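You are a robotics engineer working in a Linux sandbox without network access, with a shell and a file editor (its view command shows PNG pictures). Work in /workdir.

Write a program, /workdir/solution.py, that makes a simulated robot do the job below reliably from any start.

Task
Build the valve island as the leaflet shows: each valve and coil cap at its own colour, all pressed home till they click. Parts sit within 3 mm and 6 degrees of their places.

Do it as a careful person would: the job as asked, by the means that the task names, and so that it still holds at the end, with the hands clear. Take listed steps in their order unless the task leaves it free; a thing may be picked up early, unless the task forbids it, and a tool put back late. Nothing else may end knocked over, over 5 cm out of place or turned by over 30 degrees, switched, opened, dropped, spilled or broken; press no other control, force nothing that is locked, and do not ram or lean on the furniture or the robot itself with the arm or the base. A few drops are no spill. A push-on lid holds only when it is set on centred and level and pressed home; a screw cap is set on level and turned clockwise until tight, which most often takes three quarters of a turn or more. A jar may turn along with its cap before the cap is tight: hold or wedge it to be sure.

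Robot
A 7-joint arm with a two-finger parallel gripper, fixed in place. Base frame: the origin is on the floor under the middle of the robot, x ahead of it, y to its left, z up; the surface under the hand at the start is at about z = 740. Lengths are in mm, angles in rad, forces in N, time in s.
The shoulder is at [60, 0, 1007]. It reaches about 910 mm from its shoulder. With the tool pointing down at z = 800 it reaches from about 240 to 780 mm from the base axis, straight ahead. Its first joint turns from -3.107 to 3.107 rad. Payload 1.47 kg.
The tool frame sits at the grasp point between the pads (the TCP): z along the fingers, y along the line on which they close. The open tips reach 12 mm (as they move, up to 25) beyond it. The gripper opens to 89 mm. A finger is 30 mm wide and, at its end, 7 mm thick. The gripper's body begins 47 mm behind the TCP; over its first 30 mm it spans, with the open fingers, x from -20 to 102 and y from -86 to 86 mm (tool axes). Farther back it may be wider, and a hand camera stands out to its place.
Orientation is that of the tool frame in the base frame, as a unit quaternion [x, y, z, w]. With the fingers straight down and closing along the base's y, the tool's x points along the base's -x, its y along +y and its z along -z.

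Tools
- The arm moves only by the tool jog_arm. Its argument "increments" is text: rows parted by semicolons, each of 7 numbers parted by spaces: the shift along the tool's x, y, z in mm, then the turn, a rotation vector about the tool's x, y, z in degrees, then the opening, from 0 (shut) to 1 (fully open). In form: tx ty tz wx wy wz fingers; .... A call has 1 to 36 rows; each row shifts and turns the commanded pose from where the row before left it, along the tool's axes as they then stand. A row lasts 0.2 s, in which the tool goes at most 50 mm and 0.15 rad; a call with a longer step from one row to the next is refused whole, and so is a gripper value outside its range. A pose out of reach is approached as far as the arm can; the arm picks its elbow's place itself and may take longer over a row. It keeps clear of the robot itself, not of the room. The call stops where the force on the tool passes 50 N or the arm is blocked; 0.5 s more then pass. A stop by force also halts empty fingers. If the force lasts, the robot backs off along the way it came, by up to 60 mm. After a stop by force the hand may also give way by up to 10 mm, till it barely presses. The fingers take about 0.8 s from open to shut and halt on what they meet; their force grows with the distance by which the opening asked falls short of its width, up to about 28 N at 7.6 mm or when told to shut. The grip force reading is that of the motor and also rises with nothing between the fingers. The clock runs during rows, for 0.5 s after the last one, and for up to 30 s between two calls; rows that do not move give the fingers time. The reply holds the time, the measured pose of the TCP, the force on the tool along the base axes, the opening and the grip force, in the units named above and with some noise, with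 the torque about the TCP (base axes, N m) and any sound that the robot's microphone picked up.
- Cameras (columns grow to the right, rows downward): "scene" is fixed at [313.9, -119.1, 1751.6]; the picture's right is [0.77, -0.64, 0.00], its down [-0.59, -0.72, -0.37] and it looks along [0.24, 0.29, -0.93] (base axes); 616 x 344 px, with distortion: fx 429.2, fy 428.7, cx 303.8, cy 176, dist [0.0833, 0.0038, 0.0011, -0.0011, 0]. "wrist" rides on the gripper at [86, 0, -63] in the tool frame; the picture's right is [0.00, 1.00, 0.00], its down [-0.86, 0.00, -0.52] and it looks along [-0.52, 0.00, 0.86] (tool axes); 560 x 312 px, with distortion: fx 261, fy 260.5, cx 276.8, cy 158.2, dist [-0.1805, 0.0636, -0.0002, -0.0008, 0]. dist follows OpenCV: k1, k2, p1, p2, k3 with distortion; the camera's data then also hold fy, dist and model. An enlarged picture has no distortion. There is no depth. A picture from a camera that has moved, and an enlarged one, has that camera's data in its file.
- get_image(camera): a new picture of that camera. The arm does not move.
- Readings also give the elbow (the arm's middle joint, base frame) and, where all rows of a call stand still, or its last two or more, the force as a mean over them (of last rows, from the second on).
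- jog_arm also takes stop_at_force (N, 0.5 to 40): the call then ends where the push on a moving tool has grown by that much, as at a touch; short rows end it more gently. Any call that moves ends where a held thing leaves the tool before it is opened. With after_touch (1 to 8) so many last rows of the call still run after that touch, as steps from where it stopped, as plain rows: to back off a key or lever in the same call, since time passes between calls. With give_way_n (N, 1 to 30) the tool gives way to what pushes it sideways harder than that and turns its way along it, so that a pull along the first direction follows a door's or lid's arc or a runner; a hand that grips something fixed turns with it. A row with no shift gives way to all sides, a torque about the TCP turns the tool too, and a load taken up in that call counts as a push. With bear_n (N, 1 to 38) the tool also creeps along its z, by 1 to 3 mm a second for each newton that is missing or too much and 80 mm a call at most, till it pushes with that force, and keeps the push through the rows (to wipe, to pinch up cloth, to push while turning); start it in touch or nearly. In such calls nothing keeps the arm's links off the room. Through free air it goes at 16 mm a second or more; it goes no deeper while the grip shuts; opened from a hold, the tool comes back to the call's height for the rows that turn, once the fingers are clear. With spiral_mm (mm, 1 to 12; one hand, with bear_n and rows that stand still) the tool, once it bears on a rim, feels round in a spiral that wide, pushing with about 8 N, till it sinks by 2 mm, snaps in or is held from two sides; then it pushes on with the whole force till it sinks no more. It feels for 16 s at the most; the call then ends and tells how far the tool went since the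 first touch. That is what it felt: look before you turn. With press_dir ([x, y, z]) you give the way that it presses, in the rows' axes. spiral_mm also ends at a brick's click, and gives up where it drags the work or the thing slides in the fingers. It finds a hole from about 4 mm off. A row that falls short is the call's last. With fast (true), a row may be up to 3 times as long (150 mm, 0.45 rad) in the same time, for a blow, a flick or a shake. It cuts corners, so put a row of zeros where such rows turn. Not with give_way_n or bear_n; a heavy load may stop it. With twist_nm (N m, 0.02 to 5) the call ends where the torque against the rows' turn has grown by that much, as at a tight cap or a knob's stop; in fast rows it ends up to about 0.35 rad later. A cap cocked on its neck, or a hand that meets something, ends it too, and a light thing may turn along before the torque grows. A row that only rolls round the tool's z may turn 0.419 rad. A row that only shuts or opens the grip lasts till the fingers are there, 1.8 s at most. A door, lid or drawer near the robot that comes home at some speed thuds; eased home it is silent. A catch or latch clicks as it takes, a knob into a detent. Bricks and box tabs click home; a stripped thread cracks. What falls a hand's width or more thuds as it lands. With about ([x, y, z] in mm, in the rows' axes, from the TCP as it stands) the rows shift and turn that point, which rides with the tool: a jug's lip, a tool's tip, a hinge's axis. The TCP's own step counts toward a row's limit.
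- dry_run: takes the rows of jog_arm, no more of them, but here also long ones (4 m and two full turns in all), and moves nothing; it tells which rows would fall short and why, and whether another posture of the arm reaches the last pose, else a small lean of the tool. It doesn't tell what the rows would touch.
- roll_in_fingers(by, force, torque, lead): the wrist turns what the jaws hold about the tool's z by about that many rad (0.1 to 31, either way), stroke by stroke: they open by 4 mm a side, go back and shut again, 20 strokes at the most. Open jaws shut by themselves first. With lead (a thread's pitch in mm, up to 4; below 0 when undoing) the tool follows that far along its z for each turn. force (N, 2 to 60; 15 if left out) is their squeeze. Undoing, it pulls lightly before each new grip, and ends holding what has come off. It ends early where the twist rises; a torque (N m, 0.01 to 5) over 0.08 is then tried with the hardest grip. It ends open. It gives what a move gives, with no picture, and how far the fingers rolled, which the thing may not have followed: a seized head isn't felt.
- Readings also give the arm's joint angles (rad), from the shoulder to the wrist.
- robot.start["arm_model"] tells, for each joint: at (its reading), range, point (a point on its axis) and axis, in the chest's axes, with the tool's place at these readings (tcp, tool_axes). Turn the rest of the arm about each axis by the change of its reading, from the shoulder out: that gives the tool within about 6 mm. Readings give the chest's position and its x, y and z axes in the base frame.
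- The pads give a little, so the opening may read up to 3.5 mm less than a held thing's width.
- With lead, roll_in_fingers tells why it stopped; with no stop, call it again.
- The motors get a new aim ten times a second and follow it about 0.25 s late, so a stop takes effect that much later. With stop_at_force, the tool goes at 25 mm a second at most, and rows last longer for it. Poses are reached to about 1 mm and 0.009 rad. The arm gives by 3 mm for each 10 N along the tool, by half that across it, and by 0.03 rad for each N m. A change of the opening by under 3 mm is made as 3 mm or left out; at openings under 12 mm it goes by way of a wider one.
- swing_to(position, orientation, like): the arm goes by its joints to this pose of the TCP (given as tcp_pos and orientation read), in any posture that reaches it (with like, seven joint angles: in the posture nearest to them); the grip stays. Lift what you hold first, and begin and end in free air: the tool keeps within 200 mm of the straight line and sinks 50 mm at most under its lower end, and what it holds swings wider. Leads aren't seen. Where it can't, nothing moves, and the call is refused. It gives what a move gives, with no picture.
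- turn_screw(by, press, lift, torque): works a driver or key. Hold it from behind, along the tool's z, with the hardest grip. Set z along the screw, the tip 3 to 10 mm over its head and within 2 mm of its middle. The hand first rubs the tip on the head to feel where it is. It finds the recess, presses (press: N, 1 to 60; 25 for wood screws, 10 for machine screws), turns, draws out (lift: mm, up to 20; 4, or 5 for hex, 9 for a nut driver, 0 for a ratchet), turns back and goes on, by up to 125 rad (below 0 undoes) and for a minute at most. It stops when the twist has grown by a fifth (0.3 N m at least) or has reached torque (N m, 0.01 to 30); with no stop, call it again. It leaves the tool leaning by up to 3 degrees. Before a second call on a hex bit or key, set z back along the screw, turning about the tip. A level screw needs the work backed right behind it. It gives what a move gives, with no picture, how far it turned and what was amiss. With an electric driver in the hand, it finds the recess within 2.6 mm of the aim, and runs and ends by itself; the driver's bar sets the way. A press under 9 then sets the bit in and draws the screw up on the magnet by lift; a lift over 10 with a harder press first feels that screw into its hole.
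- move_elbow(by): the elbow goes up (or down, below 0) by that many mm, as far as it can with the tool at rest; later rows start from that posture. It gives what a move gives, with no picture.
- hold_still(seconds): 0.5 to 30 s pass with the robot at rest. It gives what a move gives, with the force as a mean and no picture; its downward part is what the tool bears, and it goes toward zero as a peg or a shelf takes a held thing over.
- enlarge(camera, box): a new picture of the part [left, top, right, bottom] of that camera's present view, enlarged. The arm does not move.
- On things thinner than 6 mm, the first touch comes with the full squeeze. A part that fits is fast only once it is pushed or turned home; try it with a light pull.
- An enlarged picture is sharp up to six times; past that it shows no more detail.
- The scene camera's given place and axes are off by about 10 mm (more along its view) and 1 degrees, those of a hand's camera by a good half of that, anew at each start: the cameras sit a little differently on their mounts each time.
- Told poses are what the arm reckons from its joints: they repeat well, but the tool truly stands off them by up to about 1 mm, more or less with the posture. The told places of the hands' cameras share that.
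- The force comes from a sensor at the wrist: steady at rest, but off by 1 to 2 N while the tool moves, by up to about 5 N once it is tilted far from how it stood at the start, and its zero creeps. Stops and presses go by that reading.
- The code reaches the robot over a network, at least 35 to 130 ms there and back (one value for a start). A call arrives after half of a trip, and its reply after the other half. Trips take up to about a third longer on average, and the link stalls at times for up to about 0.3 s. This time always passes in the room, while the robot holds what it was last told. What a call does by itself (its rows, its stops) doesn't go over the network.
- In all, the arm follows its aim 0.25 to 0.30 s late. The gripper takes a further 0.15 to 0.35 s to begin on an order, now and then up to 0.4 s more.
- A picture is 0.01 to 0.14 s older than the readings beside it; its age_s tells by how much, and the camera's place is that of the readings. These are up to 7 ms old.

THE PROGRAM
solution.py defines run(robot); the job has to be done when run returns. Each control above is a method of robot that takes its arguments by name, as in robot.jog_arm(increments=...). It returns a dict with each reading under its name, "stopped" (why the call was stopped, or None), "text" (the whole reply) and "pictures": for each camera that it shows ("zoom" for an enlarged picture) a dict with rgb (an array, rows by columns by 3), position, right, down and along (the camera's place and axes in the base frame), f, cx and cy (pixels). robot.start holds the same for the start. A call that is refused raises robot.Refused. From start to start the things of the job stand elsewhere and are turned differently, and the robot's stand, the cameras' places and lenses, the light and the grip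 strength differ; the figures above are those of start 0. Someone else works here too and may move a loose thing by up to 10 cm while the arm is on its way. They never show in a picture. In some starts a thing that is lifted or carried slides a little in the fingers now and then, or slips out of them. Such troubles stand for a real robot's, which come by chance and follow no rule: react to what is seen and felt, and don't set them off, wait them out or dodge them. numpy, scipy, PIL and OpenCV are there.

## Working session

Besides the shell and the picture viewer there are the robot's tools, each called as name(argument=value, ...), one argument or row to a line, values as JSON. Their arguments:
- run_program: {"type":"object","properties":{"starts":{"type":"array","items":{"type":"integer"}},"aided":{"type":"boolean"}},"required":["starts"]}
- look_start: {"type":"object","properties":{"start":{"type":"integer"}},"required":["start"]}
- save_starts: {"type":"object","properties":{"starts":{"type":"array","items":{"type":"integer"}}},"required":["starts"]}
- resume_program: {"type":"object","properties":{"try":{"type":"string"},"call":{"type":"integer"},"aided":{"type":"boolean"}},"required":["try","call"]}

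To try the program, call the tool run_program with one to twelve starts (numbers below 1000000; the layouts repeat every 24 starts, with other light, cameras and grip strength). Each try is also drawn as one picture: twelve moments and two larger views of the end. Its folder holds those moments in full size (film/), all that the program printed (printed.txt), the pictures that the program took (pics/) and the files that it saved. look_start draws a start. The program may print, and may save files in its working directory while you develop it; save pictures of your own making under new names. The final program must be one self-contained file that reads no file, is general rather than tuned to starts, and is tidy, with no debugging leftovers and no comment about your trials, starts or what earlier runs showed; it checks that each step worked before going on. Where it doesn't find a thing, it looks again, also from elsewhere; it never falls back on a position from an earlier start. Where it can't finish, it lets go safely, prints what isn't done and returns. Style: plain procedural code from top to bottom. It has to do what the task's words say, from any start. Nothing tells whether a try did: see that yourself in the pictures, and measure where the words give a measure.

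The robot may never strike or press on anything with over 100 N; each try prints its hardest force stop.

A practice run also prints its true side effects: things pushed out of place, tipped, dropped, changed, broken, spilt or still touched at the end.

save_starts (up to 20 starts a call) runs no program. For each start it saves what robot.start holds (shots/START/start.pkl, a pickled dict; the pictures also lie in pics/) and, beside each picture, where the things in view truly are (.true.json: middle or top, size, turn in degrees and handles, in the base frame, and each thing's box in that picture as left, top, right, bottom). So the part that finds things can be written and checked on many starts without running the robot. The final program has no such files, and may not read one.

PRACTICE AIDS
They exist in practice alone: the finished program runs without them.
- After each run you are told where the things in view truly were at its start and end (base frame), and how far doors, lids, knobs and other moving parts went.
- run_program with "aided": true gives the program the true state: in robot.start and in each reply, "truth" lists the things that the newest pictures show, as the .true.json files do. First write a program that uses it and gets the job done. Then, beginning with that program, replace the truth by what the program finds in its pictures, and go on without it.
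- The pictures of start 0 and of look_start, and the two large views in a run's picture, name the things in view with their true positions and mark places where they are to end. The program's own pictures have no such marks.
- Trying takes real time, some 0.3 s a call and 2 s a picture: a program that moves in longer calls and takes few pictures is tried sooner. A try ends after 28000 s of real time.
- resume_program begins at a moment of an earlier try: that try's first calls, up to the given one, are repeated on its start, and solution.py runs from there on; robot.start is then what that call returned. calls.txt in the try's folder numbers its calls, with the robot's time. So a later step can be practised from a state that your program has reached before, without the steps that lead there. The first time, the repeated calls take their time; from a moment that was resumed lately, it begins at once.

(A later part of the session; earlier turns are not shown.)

```bash
cd /workdir/src && cat 35_room.py 40_move.py 45_camera.py
```

```text
# ---------------------------------------------------------------- the hand's shape and the room around it

FULL_GAP = 88.8
CLEARANCES = (0, 1, 4, 8, 18, 70)
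BARE, TIGHT, ROOMY, BODY, SWING, LINK = range(6)
MAP_CORNER, MAP_SIZE = np.array([-520, -330]), np.array([1160, 680])
SKY = 2000.0
SWING_FLOOR = 60.0


def tip_reach(gap):
    """How far the fingertips stand beyond the TCP. The fingers swing on parallel links."""
    return np.sqrt(55 ** 2 - (gap / 2 - 9) ** 2) - 30.0


@cache
def hand_shape(shut, opened):
    """The hand in the tool's frame, with all that its fingers sweep between two gaps."""
    def slab(side, *outline):
        return solid([(s * x, side * y, z) for x, y, z in outline for s in (-1, 1)], "hand")

    inner, outer, tip, back = shut / 2, opened / 2, tip_reach(shut), tip_reach(opened) - 38
    fingers = [slab(side, (15, inner, tip), (15, outer + 7, tip), (15, inner, back), (15, outer + 7, back),
                    (9, outer + 13, tip - 9), (9, outer + 18, back)) for side in (-1, 1)]
    links = [slab(side, (14, inner + 2, back), (14, outer + 18, back), (15, outer + 50, back - 24),
                  (15, outer + 50, back - 42), (15, 12, -50), (15, 45, -95))
             for side in (-1, 1)]
    body = [solid([*grid((-22, 22), (-46, 46), (-47,)), *grid((-35, 35), (-50, 50), (-90, -155))], "hand"),
            block("hand", (-55, -30), (-17, 17), (-125, -80)),
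            block("hand", (72, 104), (-24, 24), (-100, -61)),
            solid([*grid((72, 104), (-14, 14), (-98,)), *grid((30,), (-14, 14), (-110, -155))], "hand"),
            lathe("hand", [(-155, 90), (-225, 90)], sides=8)]
    fine, rough = shape(fingers, 2.4), shape(links + body, 7)
    fine, rough = [np.concatenate([s.corners, s.edges.at, s.faces.at]) for s in (fine, rough)]
    return Bag(fingers=fingers + links, solids=fingers + links + body, points=np.concatenate([fine, rough]),
               levels=np.repeat([TIGHT, BODY], [len(fine), len(rough)]))


def footprint(corners, size):
    """The cells of a map that a convex set of corners (given in cells) covers."""
    outline = cv2.convexHull(np.round(corners[:, 1::-1] * 16).astype(np.int32))
    return cv2.fillConvexPoly(np.zeros(size, np.uint8), outline, 1, shift=4)


def height_map(job, things):
    """The heights of things (solids and their pose) in the manifold's frame, in cells of 1 mm."""
    heights = np.full(MAP_SIZE, -MANIFOLD_HEIGHT, np.float32)
    for solids, placed in things:
        to_map = shifted(inverse(job.manifold) @ placed, [*-MAP_CORNER, 0])
        for body in solids:
            corners = carry(to_map, body.corners)
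            low, high = np.clip([corners.min(0)[:2], corners.max(0)[:2] + 2], 0, MAP_SIZE).astype(int)
            cells = grid(*map(range, low, high), [0])
            enter, leave = ray_span(body, carry(inverse(to_map), cells), to_map[2, :3])
            window = heights[low[0]:high[0], low[1]:high[1]]
            np.maximum(window, np.where(enter < leave, leave, -np.inf).reshape(window.shape), out=window)
    return heights


def as_room(job, layers):
    return Bag(layers=np.array(layers, np.float32), to_cells=shifted(inverse(job.manifold), [*(0.5 - MAP_CORNER), 0]))


def make_room(job, heights):
    """A height map, grown by each of the clearances."""
    layers, grown = [], 0
    for clearance in CLEARANCES:
        while grown < clearance:
            step = clearance - grown if clearance - grown > 20 else min(5, clearance - grown)
            form = cv2.MORPH_RECT if step > 20 else cv2.MORPH_ELLIPSE
            heights, grown = cv2.dilate(heights, cv2.getStructuringElement(form, (2 * step + 1,) * 2)), grown + step
        layers.append(heights + clearance)
    layers[SWING] = np.maximum(layers[SWING], SWING_FLOOR)
    return as_room(job, layers)


def placed_parts(job, without=None):
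    return [(part.kind.solids, part.pose) for part in job.parts if part.pose is not None and part is not without]


def room_of(job, things):
    """The room with its fixtures, all that is foreign, and these things."""
    return make_room(job, np.maximum(job.standing, height_map(job, things)))


def in_batches(poses, points):
    """For one batch of the poses after the other: its slice, and x, y and z of the points in each of its poses."""
    frames, points = poses[:, :3].astype(np.float32), np.c_[points, np.ones(len(points))].astype(np.float32)
    size = 300000 // len(points) + 1
    for first in range(0, len(frames), size):
        yield np.s_[first:first + size], np.swapaxes(frames[first:first + size], 0, 1) @ points.T


def intrusion(room, poses, points, levels):
    """For each pose, how far it has to rise till all its points are clear (below 0: they are)."""
    out = np.zeros(len(poses))
    for batch, (x, y, z) in in_batches(room.to_cells @ poses, points):
        x, y = (np.clip(v, 0, size - 1).astype(np.int32) for v, size in zip((x, y), MAP_SIZE))
        out[batch] = (room.layers.take((levels * MAP_SIZE[0] + x) * MAP_SIZE[1] + y) - z).max(1)
    return out


def arm_intrusion(job, room, joints):
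    """How far the forearm and the wrist come too near to the room, for a stack of postures."""
    points, _, _ = arm_frames(job.arm, joints)
    elbow, wrist, flange = points[:, 3], points[:, 5], points[:, 6]
    along = [elbow + share * (wrist - elbow) for share in np.linspace(0, 1, 6)] + [flange]
    places = pose(place=np.stack(along, 1).reshape(-1, 3))
    return intrusion(room, places, np.zeros((1, 3)), LINK).reshape(len(joints), -1).max(1)


# ---------------------------------------------------------------- moving

def listen(job, reply):
    """A click, however late it comes, is that of the part last pressed."""
    if job.pressed and ("snap" in reply["text"] or "click" in reply["text"]):
        job.pressed.clicked = True
    return reply


def note(job, reply):
    """Takes in the readings of a reply."""
    job.tool = pose(Rotation.from_quat(reply["orientation"]).as_matrix(), reply["tcp_pos"])
    job.joints = np.array(reply["joint angles"])
    job.gap, job.force, job.reply = reply["finger_gap"], np.array(reply["contact_force"]), reply
    return listen(job, reply)


def jog(job, steps, **options):
    rows = [[*step[:3], *np.degrees(step[3:]), job.opening] for step in steps]
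    text = ";".join(" ".join(f"{value:.4f}" for value in row) for row in rows)
    return note(job, job.robot.jog_arm(increments=text, **options))


def set_gap(job, gap):
    job.opening = float(np.clip(gap / FULL_GAP, 0, 1))
    jog(job, np.zeros((1, 6)))


def glide(job, goal, guard=None, row=30.0):
    """Straight on from the commanded pose to goal. False if a touch of guard newtons ended it early."""
    start, whole = job.aim, step_between(job.aim, goal)
    length = np.linalg.norm(whole[:3])
    count = int(np.clip(max(length / row, np.linalg.norm(whole[3:]) / 0.1) + 1, 1, 36))
    way = [nudged(start, whole * share) for share in np.linspace(0, 1, count + 1)]
    options = {"stop_at_force": guard} if guard else {}
    stopped = jog(job, [step_between(a, b) for a, b in zip(way, way[1:])], **options)["stopped"]
    share = step_between(start, job.tool)[:3] @ whole[:3] / max(length, 1) ** 2 if stopped else 1
    job.aim = nudged(start, whole * share)
    return not stopped


def postures(job, room, goals):
    """For each tool pose the best posture that keeps off the room, and its cost (inf: there is none)."""
    joints, costs = np.zeros((len(goals), 7)), np.full(len(goals), np.inf)
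    bearing = np.arctan2(goals[:, 1, 3], goals[:, 0, 3])
    for swivel in (0, 0.7, -0.7):
        open_ = np.flatnonzero(np.isinf(costs))
        if len(open_):
            seeds = np.tile([0, 0.3, swivel, 1.6, 0, 1.2, 0], (len(open_), 1))
            seeds[:, 0] = bearing[open_] - 0.7 * swivel
            seeds[:, 6] = bearing[open_] - np.arctan2(goals[open_, 0, 1], -goals[open_, 1, 1])
            joints[open_], good = solve_joints(job.arm, goals[open_], seeds, swivel)
            if room is not None:
                good &= arm_intrusion(job, room, joints[open_]) < 0
            costs[open_[good]] = 0.5 * abs(swivel) + 0.02 * (joints[open_[good]][:, [4, 6]] ** 2).sum(1)
    return joints, costs


def outline(gap, kind=None, in_hand=None):
    """Points on the hand and on a part that it holds, in the tool's frame."""
    points = hand_shape(*[round(gap / 4) * 4] * 2).points
    return points if kind is None else np.concatenate([points, carry(in_hand, kind.rough.faces.at)])


def outline_points(job):
    return outline(job.gap, job.held and job.held.kind, job.in_hand)


def way_is_free(job, start, end):
    """Whether a swing keeps off the room; if it begins too near, it must lead away."""
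    joints = np.linspace(start, end, int(np.abs(end - start).max() / 0.025) + 2)
    hand = intrusion(job.room, arm_frames(job.arm, joints)[2], outline_points(job), SWING)
    lifts = np.array([hand, arm_intrusion(job, job.room, joints)])
    return (lifts < np.maximum(np.minimum.accumulate(lifts, axis=1), 0) + 3).all() and lifts[:, -1].max() < 3


def follow(job, poses):
    """Jogs slowly through tool poses, in place of a swing that the arm has refused."""
    for goal in poses:
        if not glide(job, goal, guard=15) or np.linalg.norm(job.tool[:3, 3] - goal[:3, 3]) > 8:
            raise Stuck("the arm cannot get there")


def swing(job, joints, goal=None):
    """Along the straight way in joint space to a posture; in halves where the way is long or strays far."""
    way = arm_frames(job.arm, np.linspace(job.joints, joints, 15))[2]
    places, goal = way[:, :3, 3], way[-1] if goal is None else goal
    stray = np.linalg.norm(places - np.linspace(places[0], places[-1], 15), axis=1).max()
    sag = min(places[0, 2], places[-1, 2]) - places[:, 2].min()
    if stray > 130 or sag > 30 or np.abs(joints - job.joints).max() > 2.8:
        swing(job, (job.joints + joints) / 2)
        way = arm_frames(job.arm, np.linspace(job.joints, joints, 15))[2]
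    try:
        reply = job.robot.swing_to(position=goal[:3, 3].tolist(), like=joints.tolist(),
                                   orientation=Rotation.from_matrix(goal[:3, :3]).as_quat().tolist())
    except job.robot.Refused as refusal:
        DEBUG('refused', job.joints, joints)
        if job.held is None:
            raise Stuck(f"a swing was refused: {refusal}")
        return follow(job, [*way[2:-1:2], goal])
    job.aim = goal
    if note(job, reply)["stopped"]:
        job.aim = job.tool
        raise Stuck(f"a swing was stopped: {reply['stopped']}")


def travel(job, goal, joints):
    """Through free air to a tool pose and its posture, by the lowest way that keeps off the room."""
    def detours(tool, posture):
        inward = -unit(tool[:3, 3] * [1, 1, 0]) * max(0, np.linalg.norm(tool[:2, 3]) - 450)
        poses = shifted(tool, np.array([50 * Z, 110 * Z, 60 * Z + inward / 2, 180 * Z + inward]))
        found, good = solve_joints(job.arm, poses, posture, margin=0.4)
        return [(0, [])] + [(k + 1, [found[k]]) for k in np.flatnonzero(good)]

    high_up = pose(frame_along(-Z, heading(np.arange(0, 360, 90))), carry(job.manifold, [0, -170, 220]))
    middles = [(0, [])] + [(5, [posture]) for posture in postures(job, None, high_up)[0]]
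    firsts, lasts = detours(job.tool, job.joints), detours(goal, joints)
    ways = [(a + b + c, [job.joints, *first, *middle, *last, joints])
            for a, first in firsts for b, middle in middles for c, last in lasts]
    is_free = cache(lambda start, end: way_is_free(job, np.array(start), np.array(end)))
    for _, way in sorted(ways, key=lambda entry: entry[0]):
        if all(is_free(tuple(a), tuple(b)) for a, b in zip(way, way[1:])):
            for posture in way[1:-1]:
                swing(job, posture)
            return swing(job, joints, goal)
    DEBUG('no way', job.joints.round(2).tolist(), joints.round(2).tolist())
    raise Stuck("no free way leads there")


def way_out(job, tool, points):
    """How the hand gets from a low pose into free air: straight up, then off a wall if need be.

    Gives these two poses and the posture at the last one, or None if the arm cannot do it.
    """
    inward = unit((carry(job.manifold, [0, -200, 0]) - tool[:3, 3]) * [1, 1, 0])
    low, cost = postures(job, job.room, tool[None])
    for away in (0, 15, 30, 60) if np.isfinite(cost[0]) else ():
        poses = shifted(tool, away * inward + np.arange(0, 200, 5)[:, None] * Z)
        for entry in poses[intrusion(job.room, poses, points, SWING) < -2][:9:4]:
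            above = shifted(entry, -away * inward)
            joints, good = solve_joints(job.arm, np.array([above, entry]), low[0], margin=0.4)
            if good.all() and arm_intrusion(job, job.room, joints[1:])[0] < 0:
                return Bag(above=above, entry=entry, joints=joints[1])
    return None


# ---------------------------------------------------------------- the wrist camera

# A station of the camera: x and y in the manifold's frame, and how far toward the back it is aimed.
OVERVIEW = [(x, 40, 0) for x in (260, 110, -60, -220)] + [(x, -140, -100) for x in (-220, -60, 110, 260)]
FAR_BACK = [(x, 70, 190) for x in (330, 200, 50, -110, -270)]


def told_pose(picture):
    axes = np.array([picture["right"], picture["down"], picture["along"]]).T
    return pose(Rotation.from_matrix(axes).as_matrix(), picture["position"])


def project(view, points):
    seen = carry(inverse(view.pose), points)
    return seen[..., :2] / np.maximum(seen[..., 2:], 1e-3) * view.f + view.centre


def on_level(view, pixels, level):
    """Where the rays through these pixels meet a height."""
    rays = np.c_[(pixels - view.centre) / view.f, np.ones(len(pixels))] @ view.pose[:3, :3].T
    return view.pose[:3, 3] + rays * ((level - view.pose[2, 3]) / rays[:, 2:])


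def sample(image, pixels, outside=0):
    """The image at these pixels (rows of columns of x, y), interpolated."""
    return cv2.remap(image, np.asarray(pixels, np.float32), None, cv2.INTER_LINEAR, borderValue=(outside,) * 4)


def photograph(job, box):
    """An enlarged picture, free of distortion, of a part of the wrist camera's view."""
    picture = listen(job, job.robot.enlarge(camera="wrist", box=[int(round(b)) for b in box]))["pictures"]["zoom"]
    told = told_pose(picture)
    return Bag(rgb=picture["rgb"], f=picture["f"], centre=np.array([picture["cx"], picture["cy"]]), told=told,
               pose=told @ job.lens.error, tool=job.tool, gap=job.gap)


def photograph_of(job, point, radius):
    lens = job.lens
    seen = carry(inverse(job.tool @ lens.mount @ lens.error), point)
    centre = cv2.projectPoints(seen[None], np.zeros(3), np.zeros(3), lens.matrix, lens.distortion)[0].ravel()
    half = lens.size * np.clip(radius / seen[2] * lens.matrix[0, 0] / lens.size[1], 1 / 12, 1 / 2)
    centre = np.clip(centre, half, lens.size - half)
    return photograph(job, [*(centre - half), *(centre + half)])


def poses_to_look(job, eye, point, downs):
    """Tool poses that put the camera at eye, aimed at point, with the picture's down toward these headings."""
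    along = point - eye
    camera = pose(frame_along(along, np.cross(heading(downs), along)), eye)
    return camera @ inverse(job.lens.mount @ job.lens.error)


def look_from(job, eye, point, downs):
    """Brings the camera to eye, in the first of the turns that can be reached."""
    goals = poses_to_look(job, eye, point, np.array(downs, float))
    joints, costs = postures(job, job.room, goals)
    clear = intrusion(job.room, goals, outline_points(job), SWING) < 0
    for k in np.flatnonzero(clear & np.isfinite(costs))[:2]:
        with suppress(Stuck):
            travel(job, goals[k], joints[k])
            return True
    return False


# ---------------------------------------------------------------- finding the manifold

def dark_spots(view, size):
    """The middles of round dark spots up to this many pixels across."""
    grey = cv2.GaussianBlur(cv2.cvtColor(view.rgb, cv2.COLOR_RGB2GRAY).astype(np.float32), (0, 0), 0.7)
    around = cv2.morphologyEx(grey, cv2.MORPH_CLOSE, cv2.getStructuringElement(cv2.MORPH_ELLIPSE, (size | 1,) * 2))
    _, labels, boxes, centres = cv2.connectedComponentsWithStats((grey < 0.6 * around).astype(np.uint8))
    spots = []
    for k, (left, top, width, height, area) in list(enumerate(boxes))[1:]:
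        if area >= 5 and min(left, top, grey.shape[1] - left - width, grey.shape[0] - top - height) > 0:
            pixels = np.argwhere(labels[top:top + height, left:left + width] == k)
            spread = np.linalg.eigvalsh(np.cov(pixels.T, bias=True) + np.eye(2) / 12)
            if spread[0] > 0.25 * spread[1] and area > 0.93 * 4 * np.pi * np.sqrt(spread.prod()):
                spots.append(centres[k])
    return np.reshape(spots, (-1, 2))


def match_holes(view):
    """The manifold's pose if its pattern of holes shows in the view, else None."""
    level = NOMINAL_TABLE + MANIFOLD_HEIGHT
    spots = dark_spots(view, int(16 * view.f / (view.pose[2, 3] - level)))
    seen, pattern = on_level(view, spots, level) @ [1, 1j, 0], HOLES @ [1, 1j, 0]
    best, found = 8.5, None
    for a, b in np.argwhere(np.abs(np.abs(seen[:, None] - seen) / 88 - 1) < 0.1):
        scale = (seen[b] - seen[a]) / 88
        for origin in seen[a] - pattern[:4] * scale:
            misses = np.abs((origin + pattern * scale)[:, None] - seen).min(1)
            score = np.maximum(0, 1 - (misses / 5) ** 2).sum()
            if score > best:
                best, found = score, pose(turn(Z, np.degrees(np.angle(scale))), (origin.real, origin.imag, level))
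    return found


def find_manifold(job):
    """Looks round the table from high up and close to the robot."""
    for reach, bearing in grid((570, 660, 440), (0, -35, -65, 30, 60, -95)):
        eye, point = heading(bearing) * 520 + Z * (NOMINAL_TABLE + 390), heading(bearing) * reach + Z * NOMINAL_TABLE
        goals = poses_to_look(job, eye, point, np.array([bearing + 180]))
        joints, costs = postures(job, None, goals)
        with suppress(Stuck):
            if np.isinf(costs[0]):
                continue
            swing(job, joints[0], goals[0])
            job.manifold = match_holes(photograph(job, job.lens.size[[0, 1, 0, 1]] * [0.12, 0, 0.88, 0.76]))
            if job.manifold is not None:
                return
    raise Stuck("the manifold is nowhere in sight")


def calibrate(job, views, height):
    """Fits the camera's true place on the hand and the manifold's pose to the holes in these views."""
    def unpack(x):
        rise = x[8] if height is None else height - job.manifold[2, 3]
        return nudged(job.lens.error, x[:6]), nudged(job.manifold, np.r_[x[6:8], rise, 0, 0, x[9]])

    def misses(x):
        error, manifold = unpack(x)
        out = [x[:3] / 30, x[3:6] / 0.05, x[8:9] / 50]
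        for view, holes, pixels in pairs:
            view.pose = view.told @ error
            size = np.linalg.norm(view.pose[:3, 3] - manifold[:3, 3]) / view.f
            out.append((project(view, carry(manifold, holes)) - pixels).ravel() * size)
        return np.concatenate(out)

    spots = [dark_spots(v, int(18 * v.f / np.linalg.norm(v.pose[:3, 3] - job.manifold[:3, 3]))) for v in views]
    x = np.zeros(10)
    for leeway in (35, 3):
        pairs, (error, manifold) = [], unpack(x)
        for view, pixels in zip(views, spots):
            view.pose = view.told @ error
            apart = on_level(view, pixels, manifold[2, 3]) - carry(manifold, HOLES)[:, None]
            shifts = apart[np.linalg.norm(apart, axis=2) < leeway]
            if len(shifts):
                gaps = np.linalg.norm(apart - shifts[:, None, None], axis=3)
                gaps = gaps[np.argmin(np.minimum(gaps.min(2), 10).sum(1))]
                near = gaps.min(1) < min(8, leeway)
                if near.sum() >= 6:
                    pairs.append((view, HOLES[near], pixels[gaps.argmin(1)[near]]))
        if len(pairs) < 5:
            raise Stuck("the manifold's holes show in too few pictures")
        x = least_squares(misses, x, loss="soft_l1", f_scale=0.3, x_scale="jac").x
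    DEBUG('cal', x.round(4).tolist(), [len(p[1]) for p in pairs], misses(x)[6:].std().round(3))
    job.lens.error, job.manifold = unpack(x)


def feel_height(job):
    """The height at which the shut fingertips meet the manifold's top, or None."""
    set_gap(job, 0)
    goals = job.manifold @ pose(frame_along(-Z, heading(np.array([90, 45, 135]))), Z * (tip_reach(0) + 90))
    joints, costs = postures(job, job.room, goals)
    travel(job, goals[costs.argmin()], joints[costs.argmin()])
    above = job.aim
    touched = glide(job, shifted(above, -80 * Z), guard=5) and not glide(job, shifted(above, -98 * Z), guard=2, row=1.5)
    height = job.tool[2, 3] - tip_reach(0)
    DEBUG('touch', touched, height, job.manifold[2, 3], job.reply['contact_force'])
    glide(job, above)
    return height if touched and abs(height - job.manifold[2, 3]) < 4 else None


def visit(job, stations, shift):
    """Takes the camera high over the work place, to one station after the other."""
    front = bearing_of(-job.manifold[:3, 1])
    for x, y, ahead in stations:
        eye = carry(job.manifold, np.array([x, y, 370]) + shift)
        point = eye + job.manifold[:3, :3] @ [0, ahead, -400]
        if look_from(job, eye, point, front + np.array([0, 25, -25, 50, -50])):
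            yield


def quarters(job):
    corners = grid((0, 0.46), (0, 0.46))
    return [photograph(job, np.r_[corner, corner + 0.54] * job.lens.size[[0, 1, 0, 1]]) for corner in corners]


def first_look(job):
    """Pictures of the whole work place, from the free space over the manifold; they also calibrate the camera."""
    x, y = np.indices(MAP_SIZE) + MAP_CORNER[:, None, None]
    unknown = np.select([x < -355, (x > 420) | (y > 165)], [SKY, 260], 45)
    job.room = make_room(job, unknown.astype(np.float32))
    front = bearing_of(-job.manifold[:3, 1])
    middle, close_ups, tiles = job.manifold[:3, 3], [], []
    for eye, down in (((0, 50, 230), 0), ((-120, -10, 210), 80), ((0, -150, 250), 0), ((120, -10, 210), -80)):
        if look_from(job, carry(job.manifold, eye), middle, front + down + np.array([0, 25, -25])):
            close_ups.append(photograph_of(job, middle, 90))
    for _ in visit(job, OVERVIEW, 0):
        close_ups.append(photograph_of(job, middle, 100))
        tiles += quarters(job)
    calibrate(job, close_ups, None)
    calibrate(job, close_ups, feel_height(job))
    for view in tiles:
        view.pose = view.told @ job.lens.error
    return tiles


def begin(robot):
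    """The job's state at the start."""
    job = Bag(robot=robot, arm=read_arm(robot.start), pressed=None, held=None, in_hand=None, parts=[], failures=[],
              opening=1.0, random=np.random.default_rng(0))
    note(job, robot.start)
    job.aim = job.tool
    picture = robot.start["pictures"]["wrist"]
    matrix = np.array([[picture["f"], 0, picture["cx"]], [0, picture["fy"], picture["cy"]], [0, 0, 1]])
    job.lens = Bag(matrix=matrix, distortion=np.array(picture["dist"], float), error=np.eye(4),
                   size=np.array(picture["rgb"].shape[1::-1], float), mount=inverse(job.tool) @ told_pose(picture))
    return job
```

```bash
cd /workdir/src && cat 48_paint.py 50_fit.py 55_table.py
```

```text
# ---------------------------------------------------------------- colours, and what a picture should show

# Each material shows in three tones, from shaded to lit. A tone is red, green and blue (on a scale where the
# table is TABLE_COLOUR), then the spread of its lightness and of its tint, in bins.
TABLE_COLOUR, BOARD_COLOUR = (80, 100, 93), (70, 67, 73)
TONES = {
    "table": ((52, 64, 58, 2.3, 1.5), (74, 93, 85, 1.2, 0.8), (80, 100, 93, 1.0, 0.6)),
    "board": ((34, 32, 32, 2.7, 2.7), (54, 51, 54, 1.5, 1.0), (70, 67, 73, 1.0, 0.7)),
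    "alloy": ((59, 58, 53, 2.0, 5.0), (132, 125, 119, 1.6, 1.0), (232, 235, 251, 1.8, 1.6)),
    "white": ((55, 52, 49, 2.4, 1.8), (107, 104, 102, 1.7, 0.7), (185, 182, 182, 1.0, 0.7)),
    "label": ((53, 54, 49, 2.4, 1.8), (64, 63, 52, 2.1, 6.0), (90, 89, 88, 2.6, 1.2)),
    "steel": ((87, 86, 74, 2.0, 6.0), (144, 142, 136, 1.3, 1.0), (148, 150, 156, 3.5, 1.3)),
    "brass": ((60, 54, 32, 1.8, 4.1), (110, 93, 58, 1.6, 1.1), (160, 150, 122, 2.2, 2.5)),
    "bronze": ((58, 47, 28, 2.1, 2.3), (87, 67, 42, 1.5, 1.0), (112, 84, 52, 1.0, 0.6)),
    "black": ((13, 13, 11, 2.1, 3.4), (38, 39, 37, 1.2, 1.9), (61, 61, 63, 1.5, 0.9)),
    "hole": ((3, 2, 2, 1.1, 2.4), (7, 8, 6, 1.8, 2.8), (16, 16, 15, 3.9, 2.0)),
    "navy": ((22, 28, 54, 2.4, 1.7), (46, 47, 64, 2.4, 4.2), (40, 48, 90, 1.8, 1.5)),
    "green": ((22, 52, 28, 2.2, 1.1), (62, 105, 74, 3.0, 1.6), (44, 98, 59, 1.2, 0.8)),
    "blue": ((19, 29, 52, 2.2, 2.3), (40, 65, 125, 1.3, 0.7), (61, 83, 142, 1.7, 1.3)),
    "red": ((70, 22, 18, 2.1, 2.5), (137, 42, 36, 1.2, 0.9), (141, 61, 60, 1.6, 1.7)),
    "yellow": ((72, 62, 21, 2.0, 1.9), (158, 134, 40, 1.3, 0.6), (183, 159, 72, 1.6, 1.3)),
    "hand": ((23, 24, 22, 1.7, 1.7), (32, 33, 32, 1.3, 1.3), (75, 84, 80, 2.4, 2.8))}
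MATERIALS = list(TONES)
FOREIGN = len(MATERIALS)
BINS = (24, 40, 40)


def tint(colours):
    """Red and blue against green; it hardly changes with the shade."""
    log = np.log(np.asarray(colours, np.float32) + 8)
    return log[..., ::2] - log[..., 1:2]


def colour_coordinates(colours):
    tints = np.arcsinh(tint(colours) / 0.15) * 6.3 + 20
    return np.log(np.mean(colours, axis=-1) / 8 + 1) * 6.6, tints[..., 0], tints[..., 1]


@cache
def likelihoods():
    """The log of the chance of each bin of colours, for each material and then for foreign things of any colour."""
    bins, tables = grid(*map(range, BINS)) + 0.5, np.zeros((len(TONES), np.prod(BINS)))
    for table, tones in zip(tables, TONES.values()):
        for *colour, light, hue in tones:
            bell = np.exp(-0.5 * (((bins - colour_coordinates(colour)) / [light, hue, hue]) ** 2).sum(1))
            table += bell / bell.sum() / len(tones)
    tables = np.r_[tables, 0.3 * tables.max(0, keepdims=True)]
    return np.log(tables + 0.03 * (tables.mean(0) + 1 / len(bins))).astype(np.float32)


def develop(job, view):
    """Evens out a picture's colour cast and exposure, by the table and the boards in it, and finds its edges."""
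    colours = cv2.GaussianBlur(view.rgb.astype(np.float32), (0, 0), 0.7) * job.balance.astype(np.float32)
    few, ratios = colours[::4, ::4].reshape(-1, 3), [np.ones(50)]
    for colour in (TABLE_COLOUR, BOARD_COLOUR):
        ratios.append(colour[1] / few[np.linalg.norm(tint(few) - tint(colour), axis=1) < 0.04, 1])
    colours *= np.median(np.concatenate(ratios))
    smooth = cv2.GaussianBlur(colours / 100, (0, 0), 0.7)
    gx, gy = cv2.Sobel(smooth, -1, 1, 0, scale=1 / 8), cv2.Sobel(smooth, -1, 0, 1, scale=1 / 8)
    view.edges = np.dstack([(gx * gx - gy * gy).mean(2), (2 * gx * gy).mean(2)])
    view.bins = np.ravel_multi_index([v.astype(int) for v in colour_coordinates(colours)], BINS, "clip").astype(np.int32)
    return view


def window_of(view, points):
    pixels = project(view, points)
    (left, top), (right, bottom) = np.clip([pixels.min(0), pixels.max(0) + 2], 0, view.bins.shape[::-1]).astype(int)
    return np.s_[top:bottom, left:right]


def paint(view, solids, placed, nearness, materials):
    """Draws solids into two layers over a view: one holds 1 / depth, the other the material's index."""
    to_own = inverse(placed) @ view.pose
    for body in solids:
        rows, columns = window = window_of(view, carry(placed, body.corners))
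        heights = body.planes[:, :3] @ to_own[:3, 3] + body.planes[:, 3]
        if nearness[window].size and heights.max() > 0:
            a, b, c = (-body.planes[:, :3] @ to_own[:3, :3] / heights[:, None]).T[..., None, None].astype(np.float32)
            x, y = (((np.r_[span] - centre) / view.f).astype(np.float32) for span, centre in zip((columns, rows), view.centre))
            crossings = a * x + (b * y[:, None] + c)
            enter, leave = crossings[heights > 0].min(0), crossings[heights < 0].max(0, initial=0)
            hit = (enter > leave) & (enter > nearness[window])
            nearness[window][hit], materials[window][hit] = enter[hit], MATERIALS.index(body.material)


def imagine(job, view, things):
    """Notes with a view how near the known things and the fingers are, and how well they explain its colours."""
    lens = np.array([[view.f, 0, view.centre[0]], [0, view.f, view.centre[1]], [0, 0, 1]])
    table = inverse(view.pose) @ job.manifold @ pose(place=(*MAP_CORNER, -MANIFOLD_HEIGHT))
    own = cv2.warpPerspective(np.uint8(~job.foreign), lens @ table[:3, [1, 0, 3]], view.bins.shape[::-1])
    view.materials = np.where(own, MATERIALS.index("table"), FOREIGN).astype(np.uint8)
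    view.nearness = np.zeros(view.bins.shape, np.float32)
    view.nearness[[0, -1]] = view.nearness[:, [0, -1]] = 1
    gap = round(view.gap)
    add_to(view, [(hand_shape(gap, gap).fingers, view.tool), *job.fixtures, *things])


def add_to(view, things):
    for solids, placed in things:
        paint(view, solids, placed, view.nearness, view.materials)
    view.explained = likelihoods()[view.materials, view.bins]


def gain(view, material, where):
    """How much better than the imagined scene a material explains some pixels (indices into the flat picture)."""
    table = likelihoods()
    return np.clip(table.take(material * table.shape[1] + view.bins.take(where)) - view.explained.take(where), -2, 3)


# ---------------------------------------------------------------- fitting a shape to the edges in pictures

def seen_edges(form, placed, view):
    """The edge points of a shape that the camera can see."""
    edges, eye = form.edges, carry(inverse(placed), view.pose[:3, 3])
    facing = np.einsum("nk,nsk->ns", eye - edges.at, edges.sides) > 0
    sharp = (edges.sides[:, 0] * edges.sides[:, 1]).sum(1) < 0.9
    k = np.flatnonzero((facing[:, 0] != facing[:, 1]) | (facing.all(1) & sharp))
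    k = k[~hidden(form.solids, edges.at[k], eye)]
    return k[in_sight(view, carry(placed, edges.at[k]))]


def in_sight(view, points):
    """Which of the points lie in the picture, and not behind what is known to be there."""
    depth = carry(inverse(view.pose), points)[:, 2]
    return sample(view.nearness, project(view, points)[None], outside=1)[0] * (depth - 2) < 1 if len(depth) else depth > 0


def edge_matches(form, placed, view, k, reach):
    """For edge points: how far off (in pixels) the picture's edge lies, its weight, and how the pose moves it."""
    to_camera, at = inverse(view.pose) @ placed, form.edges.at[k]
    pixels = project(view, carry(placed, at))
    tangent = project(view, carry(placed, at + form.edges.along[k])) - pixels
    normal = unit(tangent[:, ::-1] * [1, -1])
    steps = np.arange(-reach, reach + 1)
    field = sample(view.edges, pixels[:, None] + steps[:, None] * normal[:, None])
    nx, ny = normal[:, :1], normal[:, 1:]
    strength = np.sqrt(np.maximum(0, field[..., 0] * (nx * nx - ny * ny) + field[..., 1] * 2 * nx * ny))
    peak = (strength[:, 1:-1] >= strength[:, :-2]) & (strength[:, 1:-1] > strength[:, 2:])
    merit = peak * (strength / (strength + 0.03) * np.exp(-2 * (steps / reach) ** 2))[:, 1:-1]
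    best = merit.argmax(1) + 1
    before, top, after = (strength[np.arange(len(k)), best + d] for d in (-1, 0, 1))
    offset = steps[best] + np.clip(0.5 * (after - before) / np.maximum(2 * top - before - after, 1e-6), -0.5, 0.5)
    seen = carry(to_camera, at)
    rate = np.c_[normal * view.f, -((pixels - view.centre) * normal).sum(1)] / seen[:, 2:] @ to_camera[:3, :3]
    length = np.linalg.norm(tangent, axis=1) * form.edges.length[k]
    return Bag(offset=offset, merit=merit.max(1), length=length, normal=normal, rates=np.c_[rate, np.cross(at, rate)])


def fit_edges(form, placed, views, reaches, stiffness=np.diag([1e-3] * 3 + [1] * 3)):
    """Moves a shape till its edges lie on those in the pictures, looking so many mm wide in each round."""
    start, seen = placed, None
    for count, reach in enumerate(reaches):
        seen = seen if count % 3 else [seen_edges(form, placed, view) for view in views]
        matrix = stiffness.astype(float)
        pull = matrix @ step_between(placed, start)
        for view, k in zip(views, seen):
            if len(k):
                scale = np.linalg.norm(view.pose[:3, 3] - placed[:3, 3]) / view.f
                pixels = max(3, int(reach / scale))
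                m = edge_matches(form, placed, view, k, pixels)
                weights = m.merit * m.length * scale ** 3 / (1 + (3 * m.offset / pixels) ** 2)
                matrix += m.rates.T @ (m.rates * weights[:, None])
                pull += m.rates.T @ (weights * m.offset)
        placed = nudged(placed, np.linalg.solve(matrix, pull))
    return placed


# ---------------------------------------------------------------- the table, the boards and all that is foreign

def floor_plans(job, views, materials, height, cell):
    """For each view, a map of where it shows these materials at this height over the table (nan: not in sight)."""
    cells = grid(*(np.arange(0, size, cell) for size in MAP_SIZE), [height - MANIFOLD_HEIGHT]) + [*MAP_CORNER, 0]
    points = carry(job.manifold, cells)
    wanted = np.isin(likelihoods()[:FOREIGN].argmax(0), [MATERIALS.index(material) for material in materials])
    for view in views:
        layer = np.where(view.materials == MATERIALS.index("hand"), np.nan, wanted.take(view.bins)).astype(np.float32)
        yield sample(layer, project(view, points).reshape(*-(-MAP_SIZE // cell), 2), outside=np.nan)


def mean_of(plans):
    plans = np.array(list(plans))
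    return (np.nansum(plans, axis=0) / np.maximum(np.isfinite(plans).sum(0), 1)).astype(np.float32)


def colour_balance(job, views):
    """The gains that give the table in front of the manifold its usual colour."""
    points = carry(job.manifold, grid(range(-120, 121, 10), range(-200, -60, 10), [-MANIFOLD_HEIGHT]))
    colours = np.concatenate([sample(view.rgb, project(view, points)[None])[0] for view in views]).astype(float)
    colours = colours[colours.min(1) > 45]
    return np.array(TABLE_COLOUR) / (np.median(colours / colours[:, 1:2], axis=0) * np.median(colours[:, 1]))


def find_boards(job, views):
    """The boards' solids and poses: dark plates with table around them and white rails or pins on them."""
    cell, found = 3, []
    table, plate, white = (mean_of(floor_plans(job, views, materials, height, cell))
                           for materials, height in ((["table"], 0), (["board"], 9), (["white", "steel", "alloy"], 18)))

    def matched(layer, bodies, angle):
        marks = [footprint(carry(pose(turn(Z, angle)), body) / cell + 55, (111, 111)) for body in bodies]
        return cv2.filter2D(layer, -1, np.mean([mark / mark.sum() for mark in marks], axis=0).astype(np.float32))

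    boards, angles = board_solids(), np.arange(0, 360, 3)
    beside = [grid((side * 79, side * 100), (-122, 122), [0]) for side in (-1, 1)]
    scores = np.zeros((len(boards), len(angles), *table.shape), np.float32)
    for k, angle in enumerate(angles):
        scores[:, k] = [matched(white, [body.corners for body in solids[1:]], angle) for solids in boards]
        scores[:, k] += matched(0.5 * (plate - table), [boards[0][0].corners], angle) + matched(table, beside, angle)
    while scores.max() > 1.1:
        board, k, *place = np.unravel_index(scores.argmax(), scores.shape)
        rough = job.manifold @ pose(turn(Z, angles[k]), (*np.array(place) * cell + MAP_CORNER, -MANIFOLD_HEIGHT))
        level = np.diag([1, 1, 1e7, 1e11, 1e11, 1])
        found.append((boards[board], fit_edges(shape(boards[board], 4), rough, views, (6, 5, 4, 3, 3, 2), level)))
        scores[board] = scores[..., np.linalg.norm(np.indices(table.shape).T - place, axis=2).T * cell < 140] = 0
    return found


def foreign_ground(job, views):
    """The map's cells under large things that are not of this kit, such as a wall or the leaflet.

    A cell that no picture shows counts like the nearest one that does.
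    """
    seen, bare = np.zeros((2, *MAP_SIZE), bool)
    for plan in floor_plans(job, views, ["table"], 0, 1):
        seen, bare = seen | np.isfinite(plan), bare | (plan > 0.9)
    unseen = ndimage.maximum_filter(~seen, 15)
    nearest = ndimage.distance_transform_edt(unseen, return_distances=False, return_indices=True)
    covered = ndimage.binary_fill_holes(ndimage.median_filter(~bare, 5))[tuple(nearest)]
    own = ndimage.maximum_filter(height_map(job, job.fixtures) > -MANIFOLD_HEIGHT, 9)
    return ndimage.grey_opening(ndimage.grey_closing(covered & ~own, 9), 65)


def foreign_heights(foreign):
    """The room to leave over foreign things, from the table up.

    A leaflet at the back leans away on its stand, a wall runs all along the table, and other kit lies on boards.
    """
    y = np.arange(MAP_SIZE[1])
    from_front = y - np.maximum.accumulate(np.where(foreign, -SKY, y), axis=1)
    pieces = ndimage.label(foreign)[0]
    boards = np.minimum(150, 15 + 3.5 * ndimage.distance_transform_edt(foreign))
    return foreign * np.where(np.isin(pieces, pieces[:, -1]), 10 + 2 * from_front, boards)


def note_heights(job):
    heights = height_map(job, job.fixtures)
    job.ground = as_room(job, [ndimage.grey_opening(heights, 25)])
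    foreign = foreign_heights(ndimage.maximum_filter(job.foreign, 5)) - MANIFOLD_HEIGHT
    job.standing = np.maximum(heights, foreign.astype(np.float32))


def map_table(job, views):
    """Finds the boards and what is foreign, and notes their heights."""
    job.fixtures, job.foreign = [(manifold_solids(), job.manifold)], np.zeros(MAP_SIZE, bool)
    for view in views:
        imagine(job, view, [])
    job.fixtures += find_boards(job, views)
    job.foreign = foreign_ground(job, views)
    note_heights(job)
```

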